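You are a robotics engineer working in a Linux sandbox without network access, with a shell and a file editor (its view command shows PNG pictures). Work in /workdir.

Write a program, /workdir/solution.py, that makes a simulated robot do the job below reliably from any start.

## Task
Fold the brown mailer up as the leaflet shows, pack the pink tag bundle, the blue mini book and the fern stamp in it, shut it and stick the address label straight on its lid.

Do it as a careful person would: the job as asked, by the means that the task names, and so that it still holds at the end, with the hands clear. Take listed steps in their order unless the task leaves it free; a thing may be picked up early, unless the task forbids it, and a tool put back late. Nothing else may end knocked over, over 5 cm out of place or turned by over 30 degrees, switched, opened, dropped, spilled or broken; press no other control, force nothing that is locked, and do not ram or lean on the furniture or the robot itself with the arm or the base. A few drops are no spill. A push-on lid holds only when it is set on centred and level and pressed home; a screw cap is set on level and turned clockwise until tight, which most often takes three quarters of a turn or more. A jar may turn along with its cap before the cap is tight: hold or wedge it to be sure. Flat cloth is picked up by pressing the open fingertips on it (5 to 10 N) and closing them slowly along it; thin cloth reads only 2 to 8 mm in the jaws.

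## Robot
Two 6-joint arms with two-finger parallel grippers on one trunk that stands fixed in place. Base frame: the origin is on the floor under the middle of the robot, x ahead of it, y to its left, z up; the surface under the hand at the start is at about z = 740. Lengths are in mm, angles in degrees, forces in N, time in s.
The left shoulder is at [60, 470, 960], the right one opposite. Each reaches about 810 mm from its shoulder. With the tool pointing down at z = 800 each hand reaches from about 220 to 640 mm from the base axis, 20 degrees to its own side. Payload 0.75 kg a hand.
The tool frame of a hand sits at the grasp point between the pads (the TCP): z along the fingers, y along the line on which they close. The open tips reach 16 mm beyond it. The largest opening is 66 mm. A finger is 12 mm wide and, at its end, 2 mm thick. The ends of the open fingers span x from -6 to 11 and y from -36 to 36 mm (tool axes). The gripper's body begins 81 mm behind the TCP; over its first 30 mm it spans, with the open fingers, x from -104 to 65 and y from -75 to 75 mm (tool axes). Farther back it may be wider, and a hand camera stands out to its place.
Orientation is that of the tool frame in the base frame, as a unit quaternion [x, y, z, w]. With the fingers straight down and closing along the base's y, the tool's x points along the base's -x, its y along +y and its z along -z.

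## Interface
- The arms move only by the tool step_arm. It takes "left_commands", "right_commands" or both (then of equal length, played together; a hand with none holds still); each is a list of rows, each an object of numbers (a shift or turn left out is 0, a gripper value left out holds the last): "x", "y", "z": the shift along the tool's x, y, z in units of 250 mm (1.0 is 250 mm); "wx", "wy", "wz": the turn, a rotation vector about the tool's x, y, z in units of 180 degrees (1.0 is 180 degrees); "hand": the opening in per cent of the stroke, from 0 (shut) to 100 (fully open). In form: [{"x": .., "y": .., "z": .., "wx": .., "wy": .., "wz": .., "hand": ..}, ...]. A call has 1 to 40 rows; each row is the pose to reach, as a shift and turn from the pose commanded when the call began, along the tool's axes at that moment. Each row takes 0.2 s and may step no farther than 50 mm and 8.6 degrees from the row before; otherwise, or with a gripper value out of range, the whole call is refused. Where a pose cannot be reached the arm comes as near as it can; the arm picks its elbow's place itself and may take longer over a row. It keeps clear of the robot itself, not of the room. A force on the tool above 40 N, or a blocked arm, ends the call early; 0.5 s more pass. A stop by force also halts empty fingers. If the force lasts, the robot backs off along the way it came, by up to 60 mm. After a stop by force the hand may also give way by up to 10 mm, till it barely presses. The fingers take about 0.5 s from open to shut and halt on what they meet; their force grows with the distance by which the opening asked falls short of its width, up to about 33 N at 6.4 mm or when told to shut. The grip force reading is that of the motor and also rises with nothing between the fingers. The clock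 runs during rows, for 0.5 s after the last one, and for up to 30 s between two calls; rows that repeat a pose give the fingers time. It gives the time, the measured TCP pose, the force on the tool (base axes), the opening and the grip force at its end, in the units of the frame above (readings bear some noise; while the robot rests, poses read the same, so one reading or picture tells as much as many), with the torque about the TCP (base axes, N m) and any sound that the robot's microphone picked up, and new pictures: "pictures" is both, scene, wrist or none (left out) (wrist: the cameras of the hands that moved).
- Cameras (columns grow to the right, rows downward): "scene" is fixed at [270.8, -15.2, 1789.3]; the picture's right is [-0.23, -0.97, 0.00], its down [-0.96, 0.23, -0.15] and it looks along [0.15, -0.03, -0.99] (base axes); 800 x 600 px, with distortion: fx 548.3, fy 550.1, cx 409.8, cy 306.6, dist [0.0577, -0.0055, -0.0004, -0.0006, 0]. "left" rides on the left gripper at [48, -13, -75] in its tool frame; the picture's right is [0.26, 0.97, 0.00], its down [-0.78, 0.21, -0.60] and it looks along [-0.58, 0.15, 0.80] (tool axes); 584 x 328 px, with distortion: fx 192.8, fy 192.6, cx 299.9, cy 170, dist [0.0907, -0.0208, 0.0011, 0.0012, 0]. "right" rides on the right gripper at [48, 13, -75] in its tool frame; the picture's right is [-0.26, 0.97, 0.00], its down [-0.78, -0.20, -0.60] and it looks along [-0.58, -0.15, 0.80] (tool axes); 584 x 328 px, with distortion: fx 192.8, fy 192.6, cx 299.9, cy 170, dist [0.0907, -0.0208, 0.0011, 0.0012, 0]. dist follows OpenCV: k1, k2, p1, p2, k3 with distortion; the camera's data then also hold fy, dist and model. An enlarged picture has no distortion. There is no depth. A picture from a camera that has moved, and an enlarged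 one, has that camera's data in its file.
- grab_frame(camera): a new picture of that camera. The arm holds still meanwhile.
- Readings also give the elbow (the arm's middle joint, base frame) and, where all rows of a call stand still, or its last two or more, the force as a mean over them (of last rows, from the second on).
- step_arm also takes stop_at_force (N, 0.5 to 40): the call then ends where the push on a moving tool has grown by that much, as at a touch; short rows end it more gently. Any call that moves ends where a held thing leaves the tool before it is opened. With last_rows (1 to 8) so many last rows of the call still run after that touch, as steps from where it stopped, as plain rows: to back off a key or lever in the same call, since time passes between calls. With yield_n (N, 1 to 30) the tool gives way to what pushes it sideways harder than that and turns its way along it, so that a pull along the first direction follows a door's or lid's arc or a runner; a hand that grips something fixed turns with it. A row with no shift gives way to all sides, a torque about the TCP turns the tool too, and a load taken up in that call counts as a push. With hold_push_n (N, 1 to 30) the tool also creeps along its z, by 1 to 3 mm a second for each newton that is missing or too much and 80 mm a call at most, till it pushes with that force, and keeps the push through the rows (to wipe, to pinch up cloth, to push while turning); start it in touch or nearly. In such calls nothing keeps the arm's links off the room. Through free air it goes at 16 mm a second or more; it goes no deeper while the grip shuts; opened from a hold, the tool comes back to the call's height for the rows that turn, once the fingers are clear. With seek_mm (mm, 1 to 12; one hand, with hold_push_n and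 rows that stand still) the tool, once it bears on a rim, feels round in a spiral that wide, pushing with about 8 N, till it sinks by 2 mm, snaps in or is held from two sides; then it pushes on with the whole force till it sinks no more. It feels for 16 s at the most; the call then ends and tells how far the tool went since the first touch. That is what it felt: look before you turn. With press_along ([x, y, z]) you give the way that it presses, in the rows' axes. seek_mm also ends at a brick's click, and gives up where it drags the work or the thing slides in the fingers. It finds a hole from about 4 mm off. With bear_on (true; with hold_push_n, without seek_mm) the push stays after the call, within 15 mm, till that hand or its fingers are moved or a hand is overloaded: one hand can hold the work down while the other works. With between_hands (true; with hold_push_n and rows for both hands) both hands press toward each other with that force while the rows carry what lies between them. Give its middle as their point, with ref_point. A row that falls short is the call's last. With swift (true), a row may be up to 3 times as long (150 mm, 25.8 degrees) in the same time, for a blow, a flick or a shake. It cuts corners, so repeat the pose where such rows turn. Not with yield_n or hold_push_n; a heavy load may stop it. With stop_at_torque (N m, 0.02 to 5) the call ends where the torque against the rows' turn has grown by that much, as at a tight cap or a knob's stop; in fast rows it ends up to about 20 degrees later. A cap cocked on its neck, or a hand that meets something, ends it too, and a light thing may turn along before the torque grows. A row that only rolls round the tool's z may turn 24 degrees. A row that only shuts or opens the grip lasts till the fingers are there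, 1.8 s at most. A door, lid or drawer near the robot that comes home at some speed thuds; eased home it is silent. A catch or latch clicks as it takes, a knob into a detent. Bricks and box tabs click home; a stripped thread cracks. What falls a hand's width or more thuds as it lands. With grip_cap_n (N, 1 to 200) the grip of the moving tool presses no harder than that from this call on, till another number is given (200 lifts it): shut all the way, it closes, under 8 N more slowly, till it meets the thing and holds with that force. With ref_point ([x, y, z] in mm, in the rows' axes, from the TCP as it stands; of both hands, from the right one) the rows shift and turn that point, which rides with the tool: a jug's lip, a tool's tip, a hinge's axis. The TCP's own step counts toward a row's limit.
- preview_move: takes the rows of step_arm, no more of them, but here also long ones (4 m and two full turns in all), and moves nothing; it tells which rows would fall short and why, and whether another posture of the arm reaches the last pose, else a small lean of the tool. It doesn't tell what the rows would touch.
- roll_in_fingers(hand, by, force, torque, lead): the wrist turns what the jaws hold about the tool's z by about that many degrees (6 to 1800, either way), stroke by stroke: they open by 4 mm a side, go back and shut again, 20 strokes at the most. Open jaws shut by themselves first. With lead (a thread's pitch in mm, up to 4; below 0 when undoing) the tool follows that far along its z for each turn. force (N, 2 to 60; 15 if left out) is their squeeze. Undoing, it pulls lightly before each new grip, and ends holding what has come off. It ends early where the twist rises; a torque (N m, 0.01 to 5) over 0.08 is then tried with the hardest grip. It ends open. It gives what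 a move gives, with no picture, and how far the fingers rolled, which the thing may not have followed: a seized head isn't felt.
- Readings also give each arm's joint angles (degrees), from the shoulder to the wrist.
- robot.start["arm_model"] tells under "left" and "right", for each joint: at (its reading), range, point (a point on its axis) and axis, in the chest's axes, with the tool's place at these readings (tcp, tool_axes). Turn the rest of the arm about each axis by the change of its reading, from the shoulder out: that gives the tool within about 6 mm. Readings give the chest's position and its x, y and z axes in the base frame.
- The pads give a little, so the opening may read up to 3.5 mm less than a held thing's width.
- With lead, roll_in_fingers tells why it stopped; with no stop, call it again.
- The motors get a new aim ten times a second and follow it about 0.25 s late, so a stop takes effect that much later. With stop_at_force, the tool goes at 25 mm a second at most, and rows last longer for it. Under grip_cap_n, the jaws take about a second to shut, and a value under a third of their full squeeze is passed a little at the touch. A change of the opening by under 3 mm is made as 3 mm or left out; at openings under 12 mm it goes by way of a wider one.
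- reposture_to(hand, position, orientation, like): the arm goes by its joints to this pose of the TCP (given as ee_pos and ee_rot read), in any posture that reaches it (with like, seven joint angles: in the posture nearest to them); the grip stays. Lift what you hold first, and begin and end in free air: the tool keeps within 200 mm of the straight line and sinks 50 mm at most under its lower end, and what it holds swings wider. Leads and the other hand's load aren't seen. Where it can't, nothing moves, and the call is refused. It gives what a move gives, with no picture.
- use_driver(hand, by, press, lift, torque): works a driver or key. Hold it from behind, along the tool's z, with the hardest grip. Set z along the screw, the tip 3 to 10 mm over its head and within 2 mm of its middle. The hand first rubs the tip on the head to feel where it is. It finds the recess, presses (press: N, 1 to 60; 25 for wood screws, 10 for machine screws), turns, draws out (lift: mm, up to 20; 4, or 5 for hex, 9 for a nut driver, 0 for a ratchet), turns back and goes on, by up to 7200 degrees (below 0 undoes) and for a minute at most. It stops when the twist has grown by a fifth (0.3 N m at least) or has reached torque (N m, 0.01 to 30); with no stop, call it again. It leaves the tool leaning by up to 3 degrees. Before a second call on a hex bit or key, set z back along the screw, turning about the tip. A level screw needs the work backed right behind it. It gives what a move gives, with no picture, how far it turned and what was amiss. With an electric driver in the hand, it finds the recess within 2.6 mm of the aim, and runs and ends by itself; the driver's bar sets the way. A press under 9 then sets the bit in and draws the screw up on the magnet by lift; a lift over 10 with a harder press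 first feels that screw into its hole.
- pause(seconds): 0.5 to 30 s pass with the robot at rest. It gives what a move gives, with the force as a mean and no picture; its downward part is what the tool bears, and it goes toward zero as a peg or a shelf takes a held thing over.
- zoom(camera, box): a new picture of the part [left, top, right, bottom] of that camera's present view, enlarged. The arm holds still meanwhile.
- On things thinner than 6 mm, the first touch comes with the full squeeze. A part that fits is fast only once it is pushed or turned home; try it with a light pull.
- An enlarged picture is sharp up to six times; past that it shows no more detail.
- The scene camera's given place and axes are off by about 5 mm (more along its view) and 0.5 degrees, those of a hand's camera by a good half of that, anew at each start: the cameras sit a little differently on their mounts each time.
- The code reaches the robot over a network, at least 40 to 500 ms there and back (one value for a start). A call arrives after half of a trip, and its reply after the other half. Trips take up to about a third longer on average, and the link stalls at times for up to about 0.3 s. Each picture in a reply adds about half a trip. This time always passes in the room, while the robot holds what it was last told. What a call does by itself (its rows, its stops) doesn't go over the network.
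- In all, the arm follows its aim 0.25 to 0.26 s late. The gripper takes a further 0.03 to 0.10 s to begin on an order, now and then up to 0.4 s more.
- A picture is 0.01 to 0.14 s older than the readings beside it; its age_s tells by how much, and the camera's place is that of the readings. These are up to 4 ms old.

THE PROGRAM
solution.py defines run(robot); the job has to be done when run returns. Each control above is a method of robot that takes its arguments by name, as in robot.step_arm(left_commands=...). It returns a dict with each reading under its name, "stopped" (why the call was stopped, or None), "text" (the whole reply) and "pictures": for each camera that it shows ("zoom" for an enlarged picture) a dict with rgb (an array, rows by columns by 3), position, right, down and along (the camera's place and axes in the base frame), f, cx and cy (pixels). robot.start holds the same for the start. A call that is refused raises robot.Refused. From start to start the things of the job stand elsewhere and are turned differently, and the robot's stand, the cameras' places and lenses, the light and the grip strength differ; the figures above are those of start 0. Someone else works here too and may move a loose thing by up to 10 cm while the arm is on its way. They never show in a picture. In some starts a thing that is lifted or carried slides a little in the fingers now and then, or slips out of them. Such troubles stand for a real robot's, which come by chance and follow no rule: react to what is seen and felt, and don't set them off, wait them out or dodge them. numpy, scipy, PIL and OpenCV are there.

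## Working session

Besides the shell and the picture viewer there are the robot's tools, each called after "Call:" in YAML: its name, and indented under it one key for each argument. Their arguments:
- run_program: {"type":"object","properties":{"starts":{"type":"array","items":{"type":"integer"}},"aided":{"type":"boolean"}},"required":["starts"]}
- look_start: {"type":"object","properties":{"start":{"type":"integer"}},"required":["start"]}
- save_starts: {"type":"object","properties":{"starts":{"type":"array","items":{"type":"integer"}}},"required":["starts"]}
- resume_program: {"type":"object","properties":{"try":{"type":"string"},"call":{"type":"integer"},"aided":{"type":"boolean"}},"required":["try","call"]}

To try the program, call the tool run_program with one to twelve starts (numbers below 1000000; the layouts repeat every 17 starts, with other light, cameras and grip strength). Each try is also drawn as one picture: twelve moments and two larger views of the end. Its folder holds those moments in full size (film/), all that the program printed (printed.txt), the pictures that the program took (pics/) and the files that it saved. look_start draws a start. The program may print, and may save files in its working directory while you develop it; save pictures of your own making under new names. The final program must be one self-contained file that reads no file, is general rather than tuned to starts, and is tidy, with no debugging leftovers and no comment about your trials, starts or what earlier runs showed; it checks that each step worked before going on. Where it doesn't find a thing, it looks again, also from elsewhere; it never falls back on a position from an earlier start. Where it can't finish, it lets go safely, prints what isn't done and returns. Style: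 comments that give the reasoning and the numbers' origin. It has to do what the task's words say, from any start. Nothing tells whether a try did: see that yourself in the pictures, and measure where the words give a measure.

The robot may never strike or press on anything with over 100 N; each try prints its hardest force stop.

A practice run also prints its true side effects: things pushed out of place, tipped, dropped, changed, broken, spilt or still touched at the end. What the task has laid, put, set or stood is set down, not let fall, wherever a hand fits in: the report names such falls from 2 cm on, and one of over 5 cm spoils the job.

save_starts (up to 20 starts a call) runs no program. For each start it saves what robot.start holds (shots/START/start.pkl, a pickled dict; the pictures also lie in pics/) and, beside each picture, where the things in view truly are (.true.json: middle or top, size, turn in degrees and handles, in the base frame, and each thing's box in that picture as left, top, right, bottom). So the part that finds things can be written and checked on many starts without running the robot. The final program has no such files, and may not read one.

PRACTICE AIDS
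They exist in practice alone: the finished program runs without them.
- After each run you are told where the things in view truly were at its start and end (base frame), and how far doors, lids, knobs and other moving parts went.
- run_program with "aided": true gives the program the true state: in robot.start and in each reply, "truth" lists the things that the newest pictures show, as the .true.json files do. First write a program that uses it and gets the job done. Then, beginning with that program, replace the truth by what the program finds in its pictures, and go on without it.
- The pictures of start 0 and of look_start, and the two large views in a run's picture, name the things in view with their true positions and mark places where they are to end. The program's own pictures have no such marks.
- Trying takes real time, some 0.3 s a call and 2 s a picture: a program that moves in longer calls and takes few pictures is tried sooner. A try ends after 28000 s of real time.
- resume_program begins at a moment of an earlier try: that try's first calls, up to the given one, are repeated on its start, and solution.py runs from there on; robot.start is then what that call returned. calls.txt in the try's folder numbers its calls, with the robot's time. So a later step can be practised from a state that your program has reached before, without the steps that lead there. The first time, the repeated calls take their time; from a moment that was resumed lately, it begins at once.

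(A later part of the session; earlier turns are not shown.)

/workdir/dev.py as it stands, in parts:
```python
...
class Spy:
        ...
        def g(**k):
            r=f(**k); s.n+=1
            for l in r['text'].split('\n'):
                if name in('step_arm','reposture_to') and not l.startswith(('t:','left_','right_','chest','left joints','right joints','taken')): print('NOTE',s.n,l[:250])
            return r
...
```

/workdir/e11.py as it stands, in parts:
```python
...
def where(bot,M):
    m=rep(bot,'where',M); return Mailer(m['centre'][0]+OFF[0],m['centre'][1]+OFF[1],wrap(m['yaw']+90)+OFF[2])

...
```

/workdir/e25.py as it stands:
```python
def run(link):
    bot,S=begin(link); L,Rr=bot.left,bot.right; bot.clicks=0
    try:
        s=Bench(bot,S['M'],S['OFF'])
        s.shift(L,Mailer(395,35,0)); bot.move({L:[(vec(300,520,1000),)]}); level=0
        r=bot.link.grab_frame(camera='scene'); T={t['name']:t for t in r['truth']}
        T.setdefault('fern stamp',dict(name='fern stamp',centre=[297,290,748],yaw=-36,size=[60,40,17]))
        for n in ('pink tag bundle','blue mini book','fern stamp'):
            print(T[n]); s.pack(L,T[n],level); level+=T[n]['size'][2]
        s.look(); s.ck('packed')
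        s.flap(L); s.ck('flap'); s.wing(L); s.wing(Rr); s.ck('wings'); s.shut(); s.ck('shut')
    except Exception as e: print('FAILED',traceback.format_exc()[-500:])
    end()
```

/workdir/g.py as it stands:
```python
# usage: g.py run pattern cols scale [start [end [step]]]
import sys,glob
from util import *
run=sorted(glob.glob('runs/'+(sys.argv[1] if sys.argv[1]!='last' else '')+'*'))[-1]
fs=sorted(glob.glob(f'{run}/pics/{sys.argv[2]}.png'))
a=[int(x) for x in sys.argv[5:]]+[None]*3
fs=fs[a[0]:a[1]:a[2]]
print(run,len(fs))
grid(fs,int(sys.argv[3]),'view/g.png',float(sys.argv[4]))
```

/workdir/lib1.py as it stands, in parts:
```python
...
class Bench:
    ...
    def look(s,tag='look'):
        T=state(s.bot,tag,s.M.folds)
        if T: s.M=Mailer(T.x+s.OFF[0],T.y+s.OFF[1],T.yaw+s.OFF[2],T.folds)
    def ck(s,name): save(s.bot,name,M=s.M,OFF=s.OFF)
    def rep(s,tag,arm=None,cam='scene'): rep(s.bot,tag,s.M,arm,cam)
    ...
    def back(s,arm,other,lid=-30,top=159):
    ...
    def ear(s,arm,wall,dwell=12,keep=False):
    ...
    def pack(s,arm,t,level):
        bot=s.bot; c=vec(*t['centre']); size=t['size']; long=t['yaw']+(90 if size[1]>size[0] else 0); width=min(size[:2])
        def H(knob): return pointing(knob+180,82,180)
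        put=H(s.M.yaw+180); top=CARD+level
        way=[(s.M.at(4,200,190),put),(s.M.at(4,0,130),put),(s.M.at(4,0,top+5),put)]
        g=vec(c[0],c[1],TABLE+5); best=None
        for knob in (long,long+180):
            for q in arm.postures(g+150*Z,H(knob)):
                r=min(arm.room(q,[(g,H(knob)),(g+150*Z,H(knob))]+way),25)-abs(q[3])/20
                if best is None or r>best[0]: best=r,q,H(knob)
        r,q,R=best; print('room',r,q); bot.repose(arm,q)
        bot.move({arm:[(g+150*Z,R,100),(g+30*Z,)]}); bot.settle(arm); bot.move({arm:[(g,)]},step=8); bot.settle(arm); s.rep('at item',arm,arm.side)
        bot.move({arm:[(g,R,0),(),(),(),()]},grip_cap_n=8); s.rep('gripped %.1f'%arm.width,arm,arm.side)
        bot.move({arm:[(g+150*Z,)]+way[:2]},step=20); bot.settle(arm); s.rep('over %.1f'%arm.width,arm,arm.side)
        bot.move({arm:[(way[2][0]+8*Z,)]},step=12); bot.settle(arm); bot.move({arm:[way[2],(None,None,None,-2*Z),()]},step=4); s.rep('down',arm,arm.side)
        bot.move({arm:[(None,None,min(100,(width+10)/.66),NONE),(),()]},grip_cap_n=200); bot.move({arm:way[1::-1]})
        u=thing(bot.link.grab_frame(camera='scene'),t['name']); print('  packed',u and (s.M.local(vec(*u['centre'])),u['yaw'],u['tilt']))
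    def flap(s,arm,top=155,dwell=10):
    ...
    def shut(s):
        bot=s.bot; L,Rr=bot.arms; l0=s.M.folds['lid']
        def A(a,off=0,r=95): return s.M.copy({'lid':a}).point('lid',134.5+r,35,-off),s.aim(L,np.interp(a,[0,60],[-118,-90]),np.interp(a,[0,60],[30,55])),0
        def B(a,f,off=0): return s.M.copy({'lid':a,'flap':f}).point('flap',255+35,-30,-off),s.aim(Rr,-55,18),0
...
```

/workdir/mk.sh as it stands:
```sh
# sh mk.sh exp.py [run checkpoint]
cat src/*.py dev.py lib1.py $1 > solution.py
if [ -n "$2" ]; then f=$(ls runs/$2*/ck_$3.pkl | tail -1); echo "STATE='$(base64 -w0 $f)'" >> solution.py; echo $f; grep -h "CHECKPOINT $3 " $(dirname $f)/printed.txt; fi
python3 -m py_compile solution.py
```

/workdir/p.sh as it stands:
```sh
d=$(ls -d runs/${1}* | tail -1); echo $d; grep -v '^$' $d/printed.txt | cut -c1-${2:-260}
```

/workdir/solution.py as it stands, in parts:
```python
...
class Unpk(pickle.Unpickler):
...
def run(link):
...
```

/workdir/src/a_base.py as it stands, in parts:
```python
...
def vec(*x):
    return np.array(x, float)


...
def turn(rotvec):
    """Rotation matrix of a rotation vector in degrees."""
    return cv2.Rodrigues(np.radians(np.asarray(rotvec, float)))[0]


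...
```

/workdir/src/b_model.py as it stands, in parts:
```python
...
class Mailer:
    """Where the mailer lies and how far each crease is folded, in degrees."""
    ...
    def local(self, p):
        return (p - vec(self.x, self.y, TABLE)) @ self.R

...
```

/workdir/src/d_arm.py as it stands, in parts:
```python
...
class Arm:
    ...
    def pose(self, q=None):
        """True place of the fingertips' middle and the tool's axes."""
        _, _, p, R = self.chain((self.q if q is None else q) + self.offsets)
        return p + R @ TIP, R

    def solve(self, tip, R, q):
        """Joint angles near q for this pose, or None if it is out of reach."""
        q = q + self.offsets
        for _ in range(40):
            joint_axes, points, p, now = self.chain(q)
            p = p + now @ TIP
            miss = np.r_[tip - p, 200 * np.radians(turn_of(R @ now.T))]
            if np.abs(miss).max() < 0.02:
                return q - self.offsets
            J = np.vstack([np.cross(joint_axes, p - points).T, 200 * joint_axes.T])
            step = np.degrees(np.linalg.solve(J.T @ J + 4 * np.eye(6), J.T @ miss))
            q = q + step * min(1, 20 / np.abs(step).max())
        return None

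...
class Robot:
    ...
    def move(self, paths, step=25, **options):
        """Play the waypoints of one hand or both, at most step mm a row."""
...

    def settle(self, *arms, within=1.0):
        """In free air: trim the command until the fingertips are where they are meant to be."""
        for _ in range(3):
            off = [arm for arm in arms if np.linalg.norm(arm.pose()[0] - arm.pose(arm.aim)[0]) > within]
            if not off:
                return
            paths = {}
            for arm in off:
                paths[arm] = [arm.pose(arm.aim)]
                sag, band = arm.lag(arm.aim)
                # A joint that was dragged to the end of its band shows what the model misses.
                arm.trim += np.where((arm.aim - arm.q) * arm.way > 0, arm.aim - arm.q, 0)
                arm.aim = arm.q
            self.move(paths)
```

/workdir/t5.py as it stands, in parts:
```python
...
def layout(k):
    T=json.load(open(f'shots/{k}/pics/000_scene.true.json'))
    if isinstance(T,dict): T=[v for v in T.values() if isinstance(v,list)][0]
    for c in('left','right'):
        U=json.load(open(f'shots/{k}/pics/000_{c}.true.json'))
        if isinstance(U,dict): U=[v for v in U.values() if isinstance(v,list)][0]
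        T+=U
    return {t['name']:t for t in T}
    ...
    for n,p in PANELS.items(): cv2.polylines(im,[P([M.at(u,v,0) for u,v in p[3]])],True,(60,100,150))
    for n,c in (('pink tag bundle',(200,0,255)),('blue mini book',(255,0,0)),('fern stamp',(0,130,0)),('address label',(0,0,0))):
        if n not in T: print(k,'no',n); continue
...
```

```bash
cd /workdir && python3 - <<'E'
exec(open('k.py').read())
T=layout(16); d={n:{k:T[n][k] for k in('name','centre','yaw','size')} for n in ('pink tag bundle','blue mini book','fern stamp','address label')}
print(d)
s=open('e25.py').read()
s=s.replace(" bot.move({L:[(vec(300,520,1000),)]});","")
a=s.index("        r=bot.link.grab"); b=s.index("        for n in (")
s=s[:a]+"        T=%r\n"%d+s[b:].replace("print(T[n]); ","")
open('e25.py','w').write(s)
E
sh mk.sh e25.py 041 box && python3 mock.py 16 | grep -v '@332' | grep -v '^$' | cut -c1-220 | tail -24
```

```text
{'pink tag bundle': {'name': 'pink tag bundle', 'centre': [447.0, 401.0, 748.0], 'yaw': -108.0, 'size': [95.0, 50.0, 16.0]}, 'blue mini book': {'name': 'blue mini book', 'centre': [540.0, 340.0, 748.0], 'yaw': 75.0, 'size': [76.0, 54.0, 16.0]}, 'fern stamp': {'name': 'fern stamp', 'centre': [297.0, 290.0, 748.0], 'yaw': -36.0, 'size': [60.0, 40.0, 17.0]}, 'address label': {'name': 'address label', 'centre': [380.0, -379.0, 815.0], 'yaw': -65.0, 'size': [60.0, 90.0, 0.0]}}
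runs/041_start16/ck_box.pkl
CHECKPOINT box call 672
room 19.299669582769063 [ 14.7  11.9 103.7  -7.2  62.5 -88.4]
  packed (array([ 52., 366.,   8.]), -108.0, 0)
room 21.000215868710683 [ 18.8  31.6  72.5  -6.5  75.  -83.3]
  packed (array([145., 305.,   8.]), 75.0, 0)
room 22.79215373887763 [ 37.    1.8 117.5   2.   67.1   1.8]
  packed (array([-98., 255.,   8.]), -36.0, 0)
CHECKPOINT packed call 731
room 22.220808730984402 [10.5 22.  99.5 83.9 73.  64.7]
CHECKPOINT flap call 747
CHECKPOINT wings call 787
FAILED                                 ~~~~~~^^
  File "solution.py", line 1017, in shut
    bot.move({L:[(p-110*R[:,2]+40*X,),(p,)]}); bot.move({L:[A(a,2) for a in np.linspace(l0,20,4)]},step=8); s.look('20')
    ~~~~~~~~^^^^^^^^^^^^^^^^^^^^^^^^^^^^^^^^^
  File "solution.py", line 434, in move
    rows = self.plan(paths, step)
  File "solution.py", line 427, in plan
    raise Failed('the %s hand cannot reach %s' % (arm.side, np.round(goal[arm][0])))
Failed: the left hand cannot reach [574. 154. 963.]
start 16 t 172 calls 117
```

```bash
cd /workdir && sed -i "s/point('lid',134.5+r,35,-off),s.aim(L,np.interp(a,\[0,60\],\[-118,-90\])/point('lid',134.5+r,48,-off),s.aim(L,np.interp(a,[0,60],[-106,-90])/; s/(p-110\*R\[:,2\]+40\*X,)/(p-80*R[:,2],)/" lib1.py && sh mk.sh e25.py 041 box && python3 mock.py 16 | grep -v '@332' | grep -v '^$' | cut -c1-220 | tail -6
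```

```text
runs/041_start16/ck_box.pkl
CHECKPOINT box call 672
CHECKPOINT packed call 731
room 22.220808730984402 [10.5 22.  99.5 83.9 73.  64.7]
CHECKPOINT flap call 747
CHECKPOINT wings call 787
CHECKPOINT shut call 829
start 16 t 208 calls 157
```

Call:
resume_program:
  try: "041_start16"
  call: 672
  aided: true

```text
start 16: the program ran to its end; ended at 1098 s after 48 calls; force stops 1, the hardest at 43 N; side effects: parcel book is still touched; picture: runs/042_start16/film.png
truly, at the start (base frame, mm): brown mailer middle [332.0, -29.0, 741.0], turned -87.0 degrees; pink tag bundle middle [447.0, 401.0, 748.0], turned -108.0 degrees; brown mailer inside top [336.0, -29.0, 743.0], turned -87.0 degrees; blue mini book middle [540.0, 340.0, 748.0], turned 75.0 degrees; fern stamp middle [297.0, 290.0, 748.0], turned -36.0 degrees; address label middle [380.0, -379.0, 815.0], turned -65.0 degrees; brown mailer back wall middle [430.0, -23.0, 741.0], turned to -0.0 degrees (shut 90.0, open 0.0); brown mailer front wall middle [234.0, -35.0, 741.0], turned to 0.0 degrees (shut 90.0, open 0.0); brown mailer right outer wall middle [339.0, -159.0, 741.0], turned to 0.0 degrees (shut 90.0, open 0.0); brown mailer right back ear middle [435.0, -141.0, 741.0], turned to 0.0 degrees (shut 90.0, open 0.0); brown mailer right front ear middle [242.0, -152.0, 741.0], turned to -0.0 degrees (shut 90.0, open 0.0); brown mailer left outer wall middle [324.0, 101.0, 741.0], turned to 0.0 degrees (shut 90.0, open 0.0); brown mailer right wall top middle [342.0, -199.0, 741.0], turned to 0.0 degrees (shut 90.0, open 0.0); brown mailer left back ear middle [421.0, 94.0, 741.0], turned to 0.0 degrees (shut 90.0, open 0.0); brown mailer left front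 ear middle [228.0, 83.0, 741.0], turned to -0.0 degrees (shut 90.0, open 0.0); brown mailer lid middle [526.0, -18.0, 741.0], turned to -0.0 degrees (shut 90.0, open 0.0)
truly, at the end (base frame, mm): brown mailer middle [398.0, 30.0, 741.0], turned -93.0 degrees; pink tag bundle middle [404.0, 27.0, 751.0], turned 177.0 degrees; brown mailer inside top [402.0, 29.0, 743.0], turned -93.0 degrees; fern stamp middle [297.0, 290.0, 748.0], turned -36.0 degrees; address label middle [380.0, -379.0, 815.0], turned -65.0 degrees; brown mailer right lid wing middle [462.0, -83.0, 874.0], turned to -0.6 degrees (shut 90.0, open 0.0); label feeder middle [414.0, -363.0, 777.0], turned -65.0 degrees; brown mailer right wall top middle [394.0, -61.0, 815.0], turned to 80.6 degrees (shut 90.0, open 0.0); brown mailer left lid wing middle [472.0, 136.0, 874.0], turned to 0.0 degrees (shut 90.0, open 0.0); brown mailer right outer wall middle [394.0, -64.0, 778.0], turned to 89.7 degrees (shut 90.0, open 0.0); brown mailer left outer wall middle [402.0, 123.0, 778.0], turned to 89.7 degrees (shut 90.0, open 0.0); brown mailer right inner wall middle [394.0, -57.0, 780.0], turned to 98.8 degrees (shut 90.0, open 0.0); brown mailer left inner wall middle [402.0, 116.0, 780.0], turned to 99.1 degrees (shut 90.0, open 0.0); brown mailer left wall top middle [402.0, 120.0, 815.0], turned to 80.2 degrees (shut 90.0, open 0.0); brown mailer right back ear middle [428.0, -62.0, 777.0], turned to 89.6 degrees (shut 90.0, open 0.0); brown mailer left front ear middle [367.0, 121.0, 777.0], turned to 89.6 degrees (shut 90.0, open 0.0)
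truly, parts that move: brown mailer back wall turns from 90 (shut) to 0 (open) degrees: -0 at the start, -0 to 89.1 on the way, 89.1 at the end; brown mailer front wall turns from 90 (shut) to 0 (open) degrees: 0 at the start, 0 to 89.2 on the way, 89.2 at the end; brown mailer right outer wall turns from 90 (shut) to 0 (open) degrees: 0 at the start, 0 to 90.3 on the way, 89.7 at the end; brown mailer right back ear turns from 90 (shut) to 0 (open) degrees: 0 at the start, 0 to 89.9 on the way, 89.6 at the end; brown mailer right front ear turns from 90 (shut) to 0 (open) degrees: -0 at the start, -0 to 89.9 on the way, 89.6 at the end; brown mailer left outer wall turns from 90 (shut) to 0 (open) degrees: 0 at the start, 0 to 90.3 on the way, 89.7 at the end; brown mailer right wall top turns from 90 (shut) to 0 (open) degrees: 0 at the start, -1.1 to 98.3 on the way, 80.6 at the end; brown mailer left back ear turns from 90 (shut) to 0 (open) degrees: 0 at the start, 0 to 89.9 on the way, 89.6 at the end
```

```bash
cd /workdir && sh p.sh 042 360 | sed -E 's/(front|back)ear[LR]=[89][0-9] //g; s/(outer|top|inner)[LR]=(8[0-9]|9[0-9]|10[0-9]) //g; s/ \? \[.*//' | cut -c1-200
```

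```text
runs/042_start16
679 carried  tip [ 34. 106.  45.] err [ 0.5 -0.5 -0.5] F [-6.  5.  4.] back=89 front=89 lid=-5 @397,30,742 y-2 t0
685 look front=90 back=90 lid=-7 @398,30 y-3
room 19.326174055429014 [ 14.7  11.9 103.7  -7.2  62.5 -88.4]
695 at item  tip [ 39. 369.   5.] err [ 0.1  1.  -0.4] F [1. 0. 2.] @398,30,741 y-3 t0
697 gripped 49.5  tip [ 36. 369.   3.] err [-2.2  0.6 -1.6] F [ 1. -0.  2.] @398,30,741 y-3 t0
702 over 49.5  tip [  3.   0. 129.] err [-0.8  0.1 -1. ] F [ 7. -9. -2.] back=89 front=89 lid=-5 @398,30,741 y-3 t0
708 down  tip [ 5. -4.  8.] err [ 0.9 -3.7 -0.3] F [ 0. -1.  4.] back=89 front=89 @398,30,741 y-3 t0
  packed (array([ 9.2, -6.9, 11. ]), 177.0, 0)
room 21.027190917448223 [ 18.8  31.6  72.5  -6.5  75.  -83.3]
NOTE 720 stops so far: 1, the hardest at 43 N
NOTE 720 stopped in row 1 (left hand): the force on the tool passed its limit at 43 N (the readings are from after the stop); the commanded pose is now the measured one
FAILED },step=8); bot.settle(arm); s.rep('at item',arm,arm.side)
                                                                                                 ~~~~~~~~~~^^^^^
  File "solution.py", line 494, in settle
    self.move(paths)
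    ~~~~~~~~~^^^^^^^
  File "solution.py", line 454, in move
    raise Failed(stopped)
<run_path>.Failed: stopped in row 1 (left hand): the force on the tool passed its limit at 43 N (the readings are from after the stop); the commanded pose is now the measured one
```

```bash
cd /workdir && tail -8 runs/042*/calls.txt; python3 g.py 042 '*' 3 1.0 -9; ls runs/042*/film; python3 - <<'E'
import cv2,glob,numpy as np
a=cv2.imread('view/g.png'); f=sorted(glob.glob('runs/042*/film/*.png')); print(f[-3:],a.shape)
E
```

```text
713 1090.8 s step_arm
714 1091.7 s step_arm
715 1092.5 s step_arm
716 1093.4 s step_arm
717 1094.8 s step_arm
718 1095.7 s step_arm
719 1096.5 s step_arm
720 1097.6 s step_arm
runs/042_start16 9
00_842s.png
01_889s.png
02_889s.png
03_936s.png
04_989s.png
05_1041s.png
06_1041s.png
07_1045s.png
08_1051s.png
09_1087s.png
10_1087s.png
11_1098s.png
['runs/042_start16/film/09_1087s.png', 'runs/042_start16/film/10_1087s.png', 'runs/042_start16/film/11_1098s.png'] (1800, 2400, 3)
```

View /workdir/runs/042_start16/film.png

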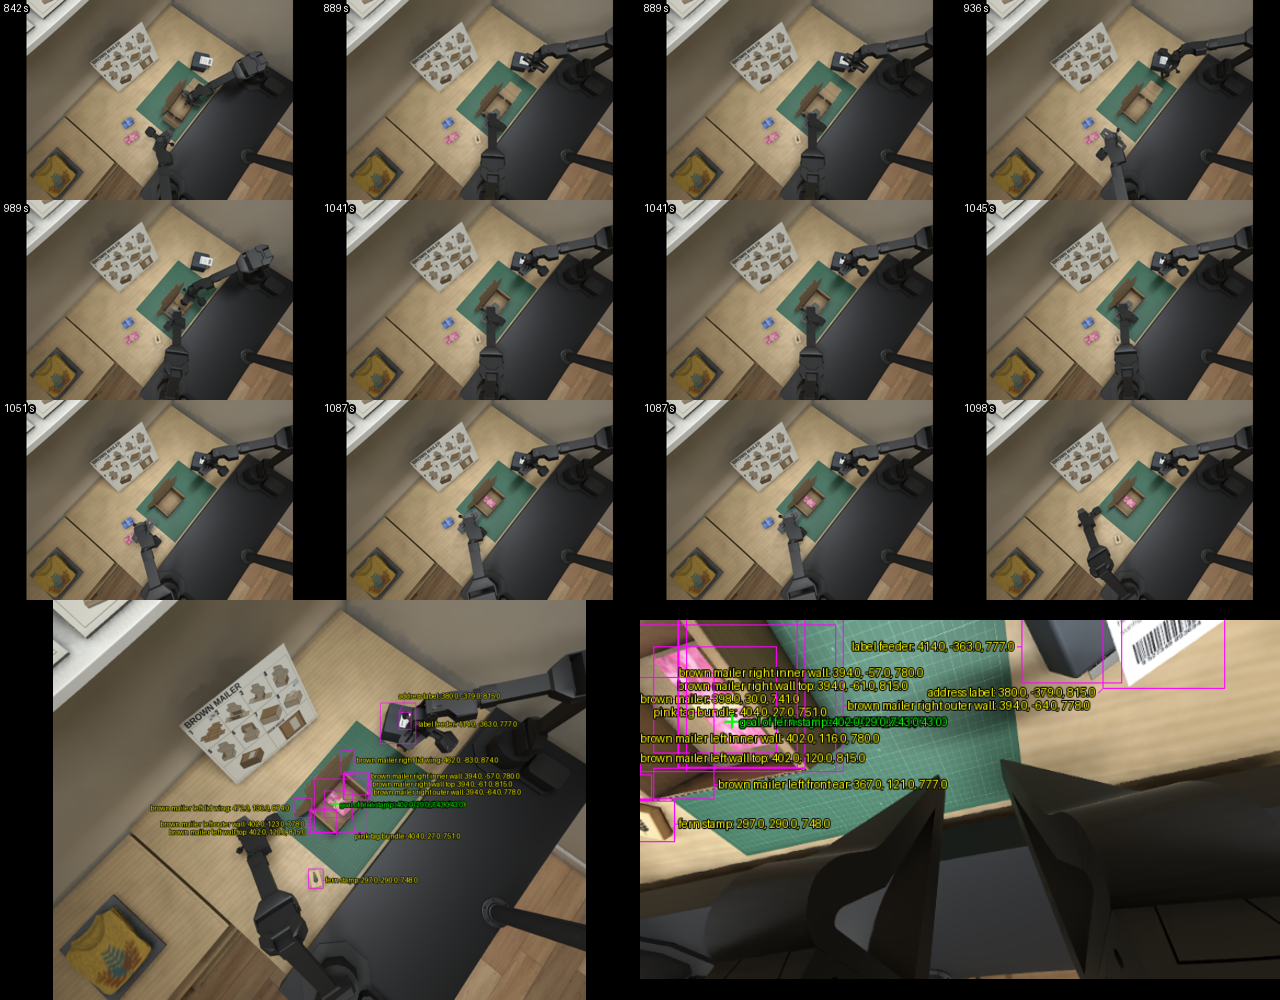

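```bash
cd /workdir && python3 - <<'E'
exec(open('solution.py').read().split("def run(link)")[0])
d=Unpk(open('runs/041_start16/ck_box.pkl','rb')).load(); print(np.round(d['more']['OFF'],2).tolist(),[np.round(a['offsets'],2).tolist() for a in d['arms']],[np.round(a['mount'],2).tolist() for a in d['arms']])
E
cat src/c_view.py src/e_fit.py src/f_survey.py
```

```text
[-2.94, 4.2, 0.92] [[0.11, 0.11, 0.48, -1.8, 1.1, -0.79], [0.45, 0.27, -0.1, 0.78, -0.8, -3.94]] [[-0.21, -0.1, 0.01, -3.93, 2.58, 3.83], [0.18, -0.01, -0.06, 2.3, -0.29, 1.21]]


# ---------------------------------------------------------------- pictures
class View:
    """A picture with its camera."""

    def __init__(self, picture):
        self.rgb = picture['rgb']
        self.eye = np.array(picture['position'], float)
        R = np.column_stack([picture['right'], picture['down'], picture['along']]).astype(float)
        self.R = Rot.from_matrix(R).as_matrix()
        self.f = vec(picture['f'], picture.get('fy', picture['f']))
        self.c = vec(picture['cx'], picture['cy'])
        dist = picture.get('dist')
        self.dist = np.zeros(5) if dist is None else np.array(dist, float)

    def moved(self, R, shift, about):
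        """The same picture with its camera turned about a point and shifted."""
        other = object.__new__(View)
        other.__dict__.update(self.__dict__)
        other.R, other.eye = R @ self.R, about + R @ (self.eye - about) + shift
        return other

    def pixel(self, points):
        p = (np.asarray(points, float) - self.eye) @ self.R
        depth = np.maximum(p[..., 2], 1.0)
        # Far outside the picture the lens polynomial would fold points back into it.
        x, y = np.clip(p[..., 0] / depth, -2.2, 2.2), np.clip(p[..., 1] / depth, -2.2, 2.2)
        k1, k2, p1, p2, k3 = self.dist
        r2 = np.minimum(x * x + y * y, 3.2)
        g = 1 + r2 * (k1 + r2 * (k2 + r2 * k3))
        return self.c + self.f * np.stack([x * g + 2 * p1 * x * y + p2 * (r2 + 2 * x * x),
                                           y * g + 2 * p2 * x * y + p1 * (r2 + 2 * y * y)], -1)

    def rays(self, pixels):
        ideal = ((np.asarray(pixels, float) - self.c) / self.f).reshape(-1, 1, 2)
        xy = cv2.undistortPoints(ideal, np.eye(3), self.dist).reshape(-1, 2)
        return np.column_stack([xy, np.ones(len(xy))]) @ self.R.T

    def on_level(self, pixels, z):
        rays = self.rays(pixels)
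        return self.eye + rays * ((z - self.eye[2]) / rays[:, 2])[:, None]

    def inside(self, pixels, margin=2):
        h, w = self.rgb.shape[:2]
        return ((pixels[..., 0] > margin) & (pixels[..., 0] < w - 1 - margin)
                & (pixels[..., 1] > margin) & (pixels[..., 1] < h - 1 - margin))

    def sample(self, pixels, image=None):
        """Colours at a table (rows, columns, 2) of pixels; black outside the picture."""
        return cv2.remap(self.rgb if image is None else image, pixels.astype(np.float32), None,
                         cv2.INTER_LINEAR)

    def plan(self, xs, ys, z):
        """The picture laid on the level z: one row for each of xs, one column for each of ys."""
        grid = np.stack([*np.meshgrid(xs, ys, indexing='ij'), np.full((len(xs), len(ys)), z)], -1)
        return self.sample(self.pixel(grid))


def tints(rgb):
    """Log brightness, log red over green and log green over blue: shade changes only the first."""
    log = np.log(rgb.astype(np.float32) + 6)
    return np.stack([log.mean(-1), log[..., 0] - log[..., 1], log[..., 1] - log[..., 2]], -1)


# ---------------------------------------------------------------- fitting the model to pictures
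def refine(residuals, x, sigma, scale, rounds=4):
    """Robust least squares from x, with a prior of width sigma about zero; also gives its spread."""
    for _ in range(rounds):
        r = residuals(x)
        J = np.array([(residuals(x + 0.01 * e) - r) / 0.01 for e in np.eye(len(x))]).T
        weight = 1 / (scale ** 2 + r ** 2)
        H = J.T @ (weight[:, None] * J) + np.diag(1 / sigma ** 2)
        x = x - np.linalg.solve(H, J.T @ (weight * r) + x / sigma ** 2)
    return x, np.sqrt(np.diag(np.linalg.inv(H)))


def is_card(tint):
    return (tint[..., 0] > 3.6) & (tint[..., 1] > 0) & (tint[..., 2] > 0.1)


def is_mat(tint):
    return (tint[..., 0] > 3.3) & (tint[..., 1] < -0.1)


class Shot:
    """A picture as taken, which yields its true view once the camera's errors are known."""

    def __init__(self, picture, arm=None):
        self.given, self.arm = View(picture), arm
        self.tint = cv2.GaussianBlur(tints(self.given.rgb), (0, 0), 0.7)
        if arm:
            self.q = arm.q
            self.tcp, self.R = arm.chain(arm.q)[2:]

    def view(self, scene_error):
        if not self.arm:
            return self.given.moved(turn(scene_error[:3]), scene_error[3:], self.given.eye)
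        p, R = self.arm.chain(self.q + self.arm.offsets)[2:]
        mount = self.arm.mount
        return self.given.moved(R @ turn(mount[:3]) @ self.R.T, p + R @ mount[3:] - self.tcp, self.tcp)


def rim_points(frames, eye, rims):
    """These rim points on the face that the eye sees, with the outward normal and the tangent."""
    R = frames[0][RIM_PANEL[rims]]
    p = np.einsum('nij,nj->ni', R, RIM_POINT[rims]) + frames[1][RIM_PANEL[rims]]
    face = R[:, :, 2]
    p = p + face * np.sign(np.sum((eye - p) * face, 1))[:, None] * CARD / 2
    normal = np.einsum('nij,nj->ni', R, RIM_NORMAL[rims])
    return p, normal, np.cross(face, normal)


def rim_pixels(view, frames, rims):
    """Those of the rim points that lie in the picture, their pixels and their outward normals there."""
    p, normal, tangent = rim_points(frames, view.eye, rims)
    pixels = view.pixel(p)
    along = view.pixel(p + tangent) - pixels
    across = np.column_stack([-along[:, 1], along[:, 0]]) / (np.linalg.norm(along, axis=1)[:, None] + 1e-9)
    across *= np.sign(np.sum((view.pixel(p + normal) - pixels) * across, 1))[:, None]
    seen = view.inside(pixels, 4) & ((p - view.eye) @ view.R[:, 2] > 30)
    return rims[seen], pixels[seen], across[seen]


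def edges_on_mat(shot, view, frames, reach):
    """Where card gives way to the green mat within reach pixels of each cut edge of the model."""
    rims, pixels, across = rim_pixels(view, frames, np.flatnonzero(RIM_CUT))
    if not len(rims):
        return rims, pixels, across
    s = np.arange(-reach - 2, reach + 2.1, 0.5)
    line = view.sample(pixels[:, None] + s[None, :, None] * across[:, None], shot.tint)
    s = s[4:-4]
    level = line[..., 1] + 0.5 * line[..., 0]
    score = (level[:, 2:-6] - level[:, 6:-2]) * is_card(line[:, :-8]) * is_mat(line[:, 8:])
    score = score * np.exp(-0.25 * (s / reach) ** 2)
    near = np.abs(s - s[score.argmax(1), None]) < 1.6
    slope = np.maximum(0, -np.gradient(level, axis=1))[:, 4:-4] ** 2 * near + 1e-12
    pixels = pixels + ((slope * s).sum(1) / slope.sum(1))[:, None] * across
    found = score.max(1) > 0.15
    return rims[found], pixels[found], across[found]


def misfit(view, frames, edges):
    """Pixels by which the model misses each edge that was found."""
    rims, pixels, across = edges
    return np.sum((view.pixel(rim_points(frames, view.eye, rims)[0]) - pixels) * across, 1)


def trace_blank(shot, view, mailer):
    """The flat blank's edges in one picture, whose camera may be some degrees off."""
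    frames = mailer.frames()
    about = shot.tcp if shot.arm else mailer.at(0, 0, 0)

    def shifted(x):
        return view.moved(turn(x[:3]), x[3:], about)
    x = np.zeros(6)
    for reach in (30, 22, 16, 10, 6, 4, 3, 2, 2) if shot.arm else (10, 6, 4, 3, 2, 2):
        edges = edges_on_mat(shot, shifted(x), frames, reach)
        if len(edges[0]) < 40:
            return None
        x, _ = refine(lambda x: misfit(shifted(x), frames, edges), x, vec(3, 3, 3, 8, 8, 8), max(0.6, reach / 2))
    good = np.abs(misfit(shifted(x), frames, edges)) < 1
    return [part[good] for part in edges] if good.mean() > 0.7 else None


def find_blank(shot):
    """Rough place of the flat blank: where its outline has card inside and the mat outside."""
    cell = 3.0
    xs, ys = np.arange(-150, 900, cell), np.arange(-600, 600, cell)
    tint = tints(shot.given.plan(xs, ys, TABLE + CARD))
    mat, card = is_mat(tint).astype(np.float32), is_card(tint).astype(np.float32)
    span = np.arange(-120, 121) * cell
    offsets = np.stack(np.meshgrid(span, span, indexing='ij'), -1)
    best = (0, None)
    for yaw in range(-90, 91, 3):
        blank = (FLAT[flat_cell(*np.moveaxis(offsets @ turn(Z * yaw)[:2, :2], -1, 0))] >= 0).astype(np.float32)
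        outside = cv2.dilate(blank, np.ones((9, 9))) - blank
        inside = blank - cv2.erode(blank, np.ones((9, 9)))
        score = (cv2.matchTemplate(mat, outside - blank, cv2.TM_CCORR)
                 + 0.3 * cv2.matchTemplate(card, inside, cv2.TM_CCORR)) / outside.sum()
        row, col = np.unravel_index(score.argmax(), score.shape)
        if score[row, col] > best[0]:
            best = (score[row, col], Mailer(xs[row + 120], ys[col + 120], yaw))
    return best[1] if best[0] > 0.4 else None


def calibrate(traced, mailer, arms):
    """Fit the blank's place, the joints' offsets and all cameras' errors to the traced edges.

    The priors are the task's figures: joints some degrees off, cameras half a degree and 5 mm.
    """
    def apply(x):
        for arm, part in zip(arms, (x[9:21], x[21:33])):
            arm.offsets, arm.mount = part[:6], part[6:]
        return Mailer(mailer.x + x[0], mailer.y + x[1], mailer.yaw + x[2]), x[3:9]

    def residuals(x):
        blank, scene_error = apply(x)
        frames = blank.frames()
        return np.concatenate([misfit(shot.view(scene_error), frames, edges) for shot, edges in traced])
    sigma = np.r_[20, 20, 5, [0.5] * 3, [5] * 3, np.tile(np.r_[[2.5] * 6, [0.3] * 3, [3] * 3], 2)]
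    x = np.zeros(33)
    for scale in (20, 6, 2):
        x, _ = refine(residuals, x, sigma, scale, 3)
    return (*apply(x), np.median(np.abs(residuals(x))))


# ---------------------------------------------------------------- first look
def park(bot, *arms):
    """Hands out to the sides, clear of the table and of the scene camera's view."""
    for arm in arms:
        bot.swing(arm, vec(250, arm.sign * 520, 1080), pointing(0, 90))


def shoot(bot, arm=None):
    camera = arm.side if arm else 'scene'
    return Shot(bot.link.grab_frame(camera=camera)['pictures'][camera], arm)


def survey(bot):
    """Find the flat blank, and use it as a target to measure the errors of arms and cameras."""
    park(bot, *bot.arms)
    shot = shoot(bot)
    mailer = find_blank(shot)
    edges = mailer and trace_blank(shot, shot.given, mailer)
    if not edges:
        raise Failed('the flat mailer is not in sight')
    traced = [(shot, edges)]
    for arm in bot.arms:
        s = arm.sign
        # Postures like those of the work: from the side, the front and the back, rolled both ways.
        for x, y, heading, tilt, roll in ((310, 200, -60, 88, 0), (310, 170, -90, 60, 80), (270, 40, -10, 70, 80),
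                                          (270, 60, 0, 75, 0), (320, -30, -60, 75, -70), (340, 130, -90, 55, -90),
                                          (440, 130, -130, 70, -60), (430, 120, -140, 75, 10), (370, 120, -90, 70, 0)):
            bot.swing(arm, vec(x, s * y, 880), pointing(s * heading, tilt, s * roll))
            bot.note(bot.link.pause(seconds=0.5))
            shot = shoot(bot, arm)
            edges = trace_blank(shot, shot.view(None), mailer)
            if edges:
                traced.append((shot, edges))
        park(bot, arm)
    mailer, bot.scene_error, spread = calibrate(traced, mailer, bot.arms)
    print([len(t[1][0]) for t in traced],spread)
    return mailer
```

```bash
cd /workdir && python3 - <<'E'
s=open('src/d_arm.py').read()
i=s.index("    def settle(self")
s=s[:i]+'''    def settle(self, *arms, within=1.0):
        """Trim the command until the fingertips are where they are meant to be; gives what is left.

        A hand that does not come nearer is touching something, and its trim is taken back.
        """
        before = {arm: (np.inf, arm.trim) for arm in arms}
        for _ in range(3):
            paths = {}
            for arm, (last, trim) in list(before.items()):
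                off = np.linalg.norm(arm.miss())
                if off > 0.8 * last and off > 3:
                    arm.trim, paths[arm] = trim, [()]
                    del before[arm]
                elif off > within:
                    before[arm], paths[arm] = (off, arm.trim), [arm.pose(arm.aim)]
                    # A joint that was dragged to the end of its band shows what the model misses.
                    lag = np.where((arm.aim - arm.q) * arm.way > 0, arm.aim - arm.q, 0)
                    arm.trim, arm.aim = arm.trim + lag * min(1, 6 / off), arm.q
            if not paths:
                break
            self.move(paths)
        return max(np.linalg.norm(arm.miss()) for arm in arms)
'''
s=s.replace('''    def solve(self, tip, R, q):''','''    def miss(self):
        """From where the fingertips are meant to be to where they are."""
        return self.pose()[0] - self.pose(self.aim)[0]

    def solve(self, tip, R, q):''')
open('src/d_arm.py','w').write(s)
s=open('lib1.py').read()
s=s.replace("c=vec(*t['centre']); size=t['size']; long=t['yaw']+","c=s.mine(t['centre']); size=t['size']; long=t['yaw']+s.OFF[2]+")
s=s.replace("    def ck(s,name)","    def mine(s,p): c=vec(332,-29,0); return turn(Z*s.OFF[2])@(vec(*p)-c)+c+vec(s.OFF[0],s.OFF[1],0)\n    def ck(s,name)")
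s=s.replace("if T: s.M=Mailer(T.x+s.OFF[0],T.y+s.OFF[1],T.yaw+s.OFF[2],T.folds)","if T: s.M=Mailer(*s.mine((T.x,T.y,0))[:2],T.yaw+s.OFF[2],T.folds)")
s=s.replace("s.M.local(vec(*u['centre']))","s.M.local(s.mine(u['centre']))")
open('lib1.py','w').write(s)
E
sh mk.sh e25.py 041 box && python3 mock.py 16 | grep -v '@332' | grep -v '^$' | cut -c1-220 | tail -4
```

```text
runs/041_start16/ck_box.pkl
CHECKPOINT box call 672
CHECKPOINT flap call 747
CHECKPOINT wings call 787
CHECKPOINT shut call 829
start 16 t 208 calls 157
```

Call:
resume_program:
  try: "041_start16"
  call: 672
  aided: true

```text
start 16: the program ran to its end; ended at 1306 s after 199 calls; force stops 0; side effects: none; picture: runs/043_start16/film.png
truly, at the start (base frame, mm): brown mailer middle [332.0, -29.0, 741.0], turned -87.0 degrees; pink tag bundle middle [447.0, 401.0, 748.0], turned -108.0 degrees; brown mailer inside top [336.0, -29.0, 743.0], turned -87.0 degrees; blue mini book middle [540.0, 340.0, 748.0], turned 75.0 degrees; fern stamp middle [297.0, 290.0, 748.0], turned -36.0 degrees; address label middle [380.0, -379.0, 815.0], turned -65.0 degrees; brown mailer back wall middle [430.0, -23.0, 741.0], turned to -0.0 degrees (shut 90.0, open 0.0); brown mailer front wall middle [234.0, -35.0, 741.0], turned to 0.0 degrees (shut 90.0, open 0.0); brown mailer right outer wall middle [339.0, -159.0, 741.0], turned to 0.0 degrees (shut 90.0, open 0.0); brown mailer right back ear middle [435.0, -141.0, 741.0], turned to 0.0 degrees (shut 90.0, open 0.0); brown mailer right front ear middle [242.0, -152.0, 741.0], turned to -0.0 degrees (shut 90.0, open 0.0); brown mailer left outer wall middle [324.0, 101.0, 741.0], turned to 0.0 degrees (shut 90.0, open 0.0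); brown mailer right wall top middle [342.0, -199.0, 741.0], turned to 0.0 degrees (shut 90.0, open 0.0); brown mailer left back ear middle [421.0, 94.0, 741.0], turned to 0.0 degrees (shut 90.0, open 0.0); brown mailer left front ear middle [228.0, 83.0, 741.0], turned to -0.0 degrees (shut 90.0, open 0.0); brown mailer lid middle [526.0, -18.0, 741.0], turned to -0.0 degrees (shut 90.0, open 0.0)
truly, at the end (base frame, mm): brown mailer middle [277.0, -17.0, 742.0], turned -59.0 degrees; pink tag bundle middle [271.0, -18.0, 751.0], turned -149.0 degrees; blue mini book middle [273.0, -16.0, 767.0], turned 31.0 degrees; fern stamp middle [270.0, -19.0, 784.0], turned -149.0 degrees; address label middle [380.0, -379.0, 815.0], turned -65.0 degrees; brown mailer right lid wing middle [344.0, -104.0, 853.0], turned to -11.6 degrees (shut 90.0, open 0.0); brown mailer left lid wing middle [234.0, 83.0, 854.0], turned to -15.1 degrees (shut 90.0, open 0.0); brown mailer left wall top middle [231.0, 60.0, 815.0], turned to 86.4 degrees (shut 90.0, open 0.0); brown mailer right inner wall middle [321.0, -91.0, 778.0], turned to 84.6 degrees (shut 90.0, open 0.0); label feeder middle [414.0, -363.0, 777.0], turned -65.0 degrees; brown mailer right front ear middle [294.0, -112.0, 777.0], turned to 89.5 degrees (shut 90.0, open 0.0); brown mailer left outer wall middle [229.0, 63.0, 778.0], turned to 89.6 degrees (shut 90.0, open 0.0); brown mailer lid middle [286.0, -12.0, 848.0], turned to 54.9 degrees (shut 90.0, open 0.0); brown mailer tuck flap middle [222.0, -50.0, 903.0], turned to -7.5 degrees (shut 90.0, open 0.0); brown mailer back wall middle [329.0, 14.0, 778.0], turned to 91.0 degrees (shut 90.0, open 0.0); brown mailer front wall middle [224.0, -49.0, 778.0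], turned to 89.4 degrees (shut 90.0, open 0.0)
truly, parts that move: brown mailer back wall turns from 90 (shut) to 0 (open) degrees: -0 at the start, -0 to 91.1 on the way, 91 at the end; brown mailer front wall turns from 90 (shut) to 0 (open) degrees: 0 at the start, 0 to 89.5 on the way, 89.4 at the end; brown mailer right outer wall turns from 90 (shut) to 0 (open) degrees: 0 at the start, 0 to 89.7 on the way, 89.6 at the end; brown mailer right back ear turns from 90 (shut) to 0 (open) degrees: 0 at the start, 0 to 89.6 on the way, 89.6 at the end; brown mailer right front ear turns from 90 (shut) to 0 (open) degrees: -0 at the start, -0 to 89.6 on the way, 89.5 at the end; brown mailer left outer wall turns from 90 (shut) to 0 (open) degrees: 0 at the start, 0 to 89.9 on the way, 89.6 at the end; brown mailer right wall top turns from 90 (shut) to 0 (open) degrees: 0 at the start, 0 to 89.7 on the way, 89.7 at the end; brown mailer left back ear turns from 90 (shut) to 0 (open) degrees: 0 at the start, 0 to 89.6 on the way, 89.6 at the end
```

```bash
cd /workdir && cat > q.sh <<'E'
sh p.sh $1 400 | sed -E 's/(front|back)ear[LR]=[89][0-9] //g; s/(outer|top|inner)[LR]=(8[0-9]|9[0-9]|10[0-9]) //g; s/(back|front)=(8[89]|90) //g; s/ \? \[.*//' | cut -c1-${2:-200}
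E
sh q.sh 043
```

```text
runs/043_start16
679 carried  tip [ 32. 105.  43.] err [-1.1 -2.2 -0.2] F [-6.  4.  5.] lid=-5 @395,30,742 y-2 t0
685 look front=91 lid=-7 @397,28 y-2
room 19.308688853484462 [ 14.2  10.2 106.2  -7.2  61.8 -87.9]
693 at item  tip [ 37. 374.   4.] err [ 0.2 -0.4 -0.6] F [ 1. -0. -4.] @397,28,741 y-2 t0
695 gripped 49.5  tip [ 41. 373.   7.] err [ 3.8 -1.2  1.6] F [ 1. -0. -0.] @397,28,741 y-2 t0
700 over 49.5  tip [  4.   2. 130.] err [-0.5  2.2  0.3] F [ 3. -4. -3.] lid=-5 @397,28,741 y-2 t0
706 down  tip [2. 0. 9.] err [-1.8  0.1  1.3] F [-2.  3.  8.] @398,28,741 y-2 t0
  packed (array([-0.,  1., 11.]), 178.0, 0)
room 21.009985761244177 [ 18.3  29.5  76.   -6.5  73.6 -82.7]
717 at item  tip [132. 317.   5.] err [-0.   0.5  0. ] F [ 3. -2. -3.] @398,28,741 y-2 t0
719 gripped 53.5  tip [133. 317.   7.] err [1.  0.2 1.7] F [ 2. -0.  1.] @398,28,741 y-2 t0
723 over 53.5  tip [  3.   0. 130.] err [-0.8  0.3 -0.1] F [ 6. -8. -1.] lid=-5 @398,28,741 y-2 t0
728 down  tip [ 4.  1. 27.] err [0.1 1.4 2.7] F [-4.  7.  9.] @398,28,741 y-2 t0
  packed (array([ 1.9,  3.1, 27. ]), -2.0, 0)
room 22.7955944707047 [ 37.3   0.4 119.3   2.2  66.7   2.9]
740 at item  tip [-109.  258.    5.] err [ 0.3 -0.4  0.1] F [ 3. -2. -5.] @398,28,741 y-2 t0
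742 gripped 39.6  tip [-110.  260.    5.] err [-0.9  1.4  0.3] F [ 3. -2. -0.] @398,28,741 y-2 t0
748 over 39.6  tip [  4.   1. 129.] err [-0.   0.7 -0.7] F [ 2. -4. -3.] lid=-5 @398,28,741 y-2 t0
753 down  tip [ 3. -0. 40.] err [-0.7 -0.  -0.4] F [-0. -0.  6.] @398,27,741 y-2 t0
  packed (array([-2. ,  0.9, 44. ]), 178.0, 0)
759 look front=91 lid=-5 @398,27 y-2
CHECKPOINT packed call 759
room 22.269735830848354 [10.7 24.5 95.4 82.8 74.7 69. ]
766 flap gripped 1.8  tip [ 82.  63. 243.] err [1.4 0.6 4.3] F [-2.  2. -0.] lid=-5 @398,27,742 y-2 t0
774 flap bent lid=2 flap=143 @431,27 y-2
780 flap lid=-3 flap=86 @442,29 y-1
CHECKPOINT flap call 780
790 45 flap=86 wingL=9 @424,13 y7
794 135 lid=-2 flap=86 wingL=5 @412,7 y14
797 pinched 0.0  tip [104.  41. 141.] err [-0.4  1.8  1.4] F [ 3. -2. -4.] flap=86 lid=-2 wingL=5 @412,7,741 y14 t0
803 wing L front=91 wingL=5 @409,8 y16
813 45 back=91 flap=86 wingL=5 wingR=4 @388,22 y9
817 135 back=91 lid=-2 flap=86 wingL=5 @373,28 y2
820 pinched 0.0  tip [105. -46. 140.] err [1.5 1.3 0. ] F [ 7.  3. -2.] back=91 flap=86 lid=-2 wingL=5 @373,28,741 y2 t0
826 wing R front=91 back=91 lid=-2 flap=86 wingL=5 @372,27 y0
CHECKPOINT wings call 826
833 20 front=91 back=91 lid=2 flap=86 wingL=5 @349,29 y12
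837 50 back=91 lid=3 flap=86 wingL=5 @288,19 y38
847 tucked back=91 lid=3 flap=86 wingL=5 @287,19 y38
856 66 free back=91 lid=61 flap=62 wingL=-18 wingR=-12 @281,8 y36
860 88 back=91 lid=84 flap=-24 wingL=-31 wingR=-22 @277,-9 y31
862 press 3  tip [-27.  42.  80.] err [17.5 -5.8  4.4] F [ 7.  8. 12.] back=91 flap=-55 lid=89 wingL=-34 wingR=-26 None
864 press 8  tip [-28.  42.  80.] err [16.8 -6.4  4.1] F [ 4.  5. 17.] back=91 flap=-55 lid=89 wingL=-34 wingR=-26 None
NOTE 865 left hand out of reach, approached as far as the arm can: row 3 (row 3: the arm would meet the robot's body; short by 6.0 mm and 1.0 degrees)
866 press 15  tip [-28.  42.  80.] err [16.8 -6.2  4. ] F [ 5.  5. 17.] back=91 flap=-55 lid=89 wingL=-34 wingR=-26 None
871 shut back=91 lid=55 flap=-8 wingL=-15 wingR=-12 @277,-17 y31
CHECKPOINT shut call 871
```

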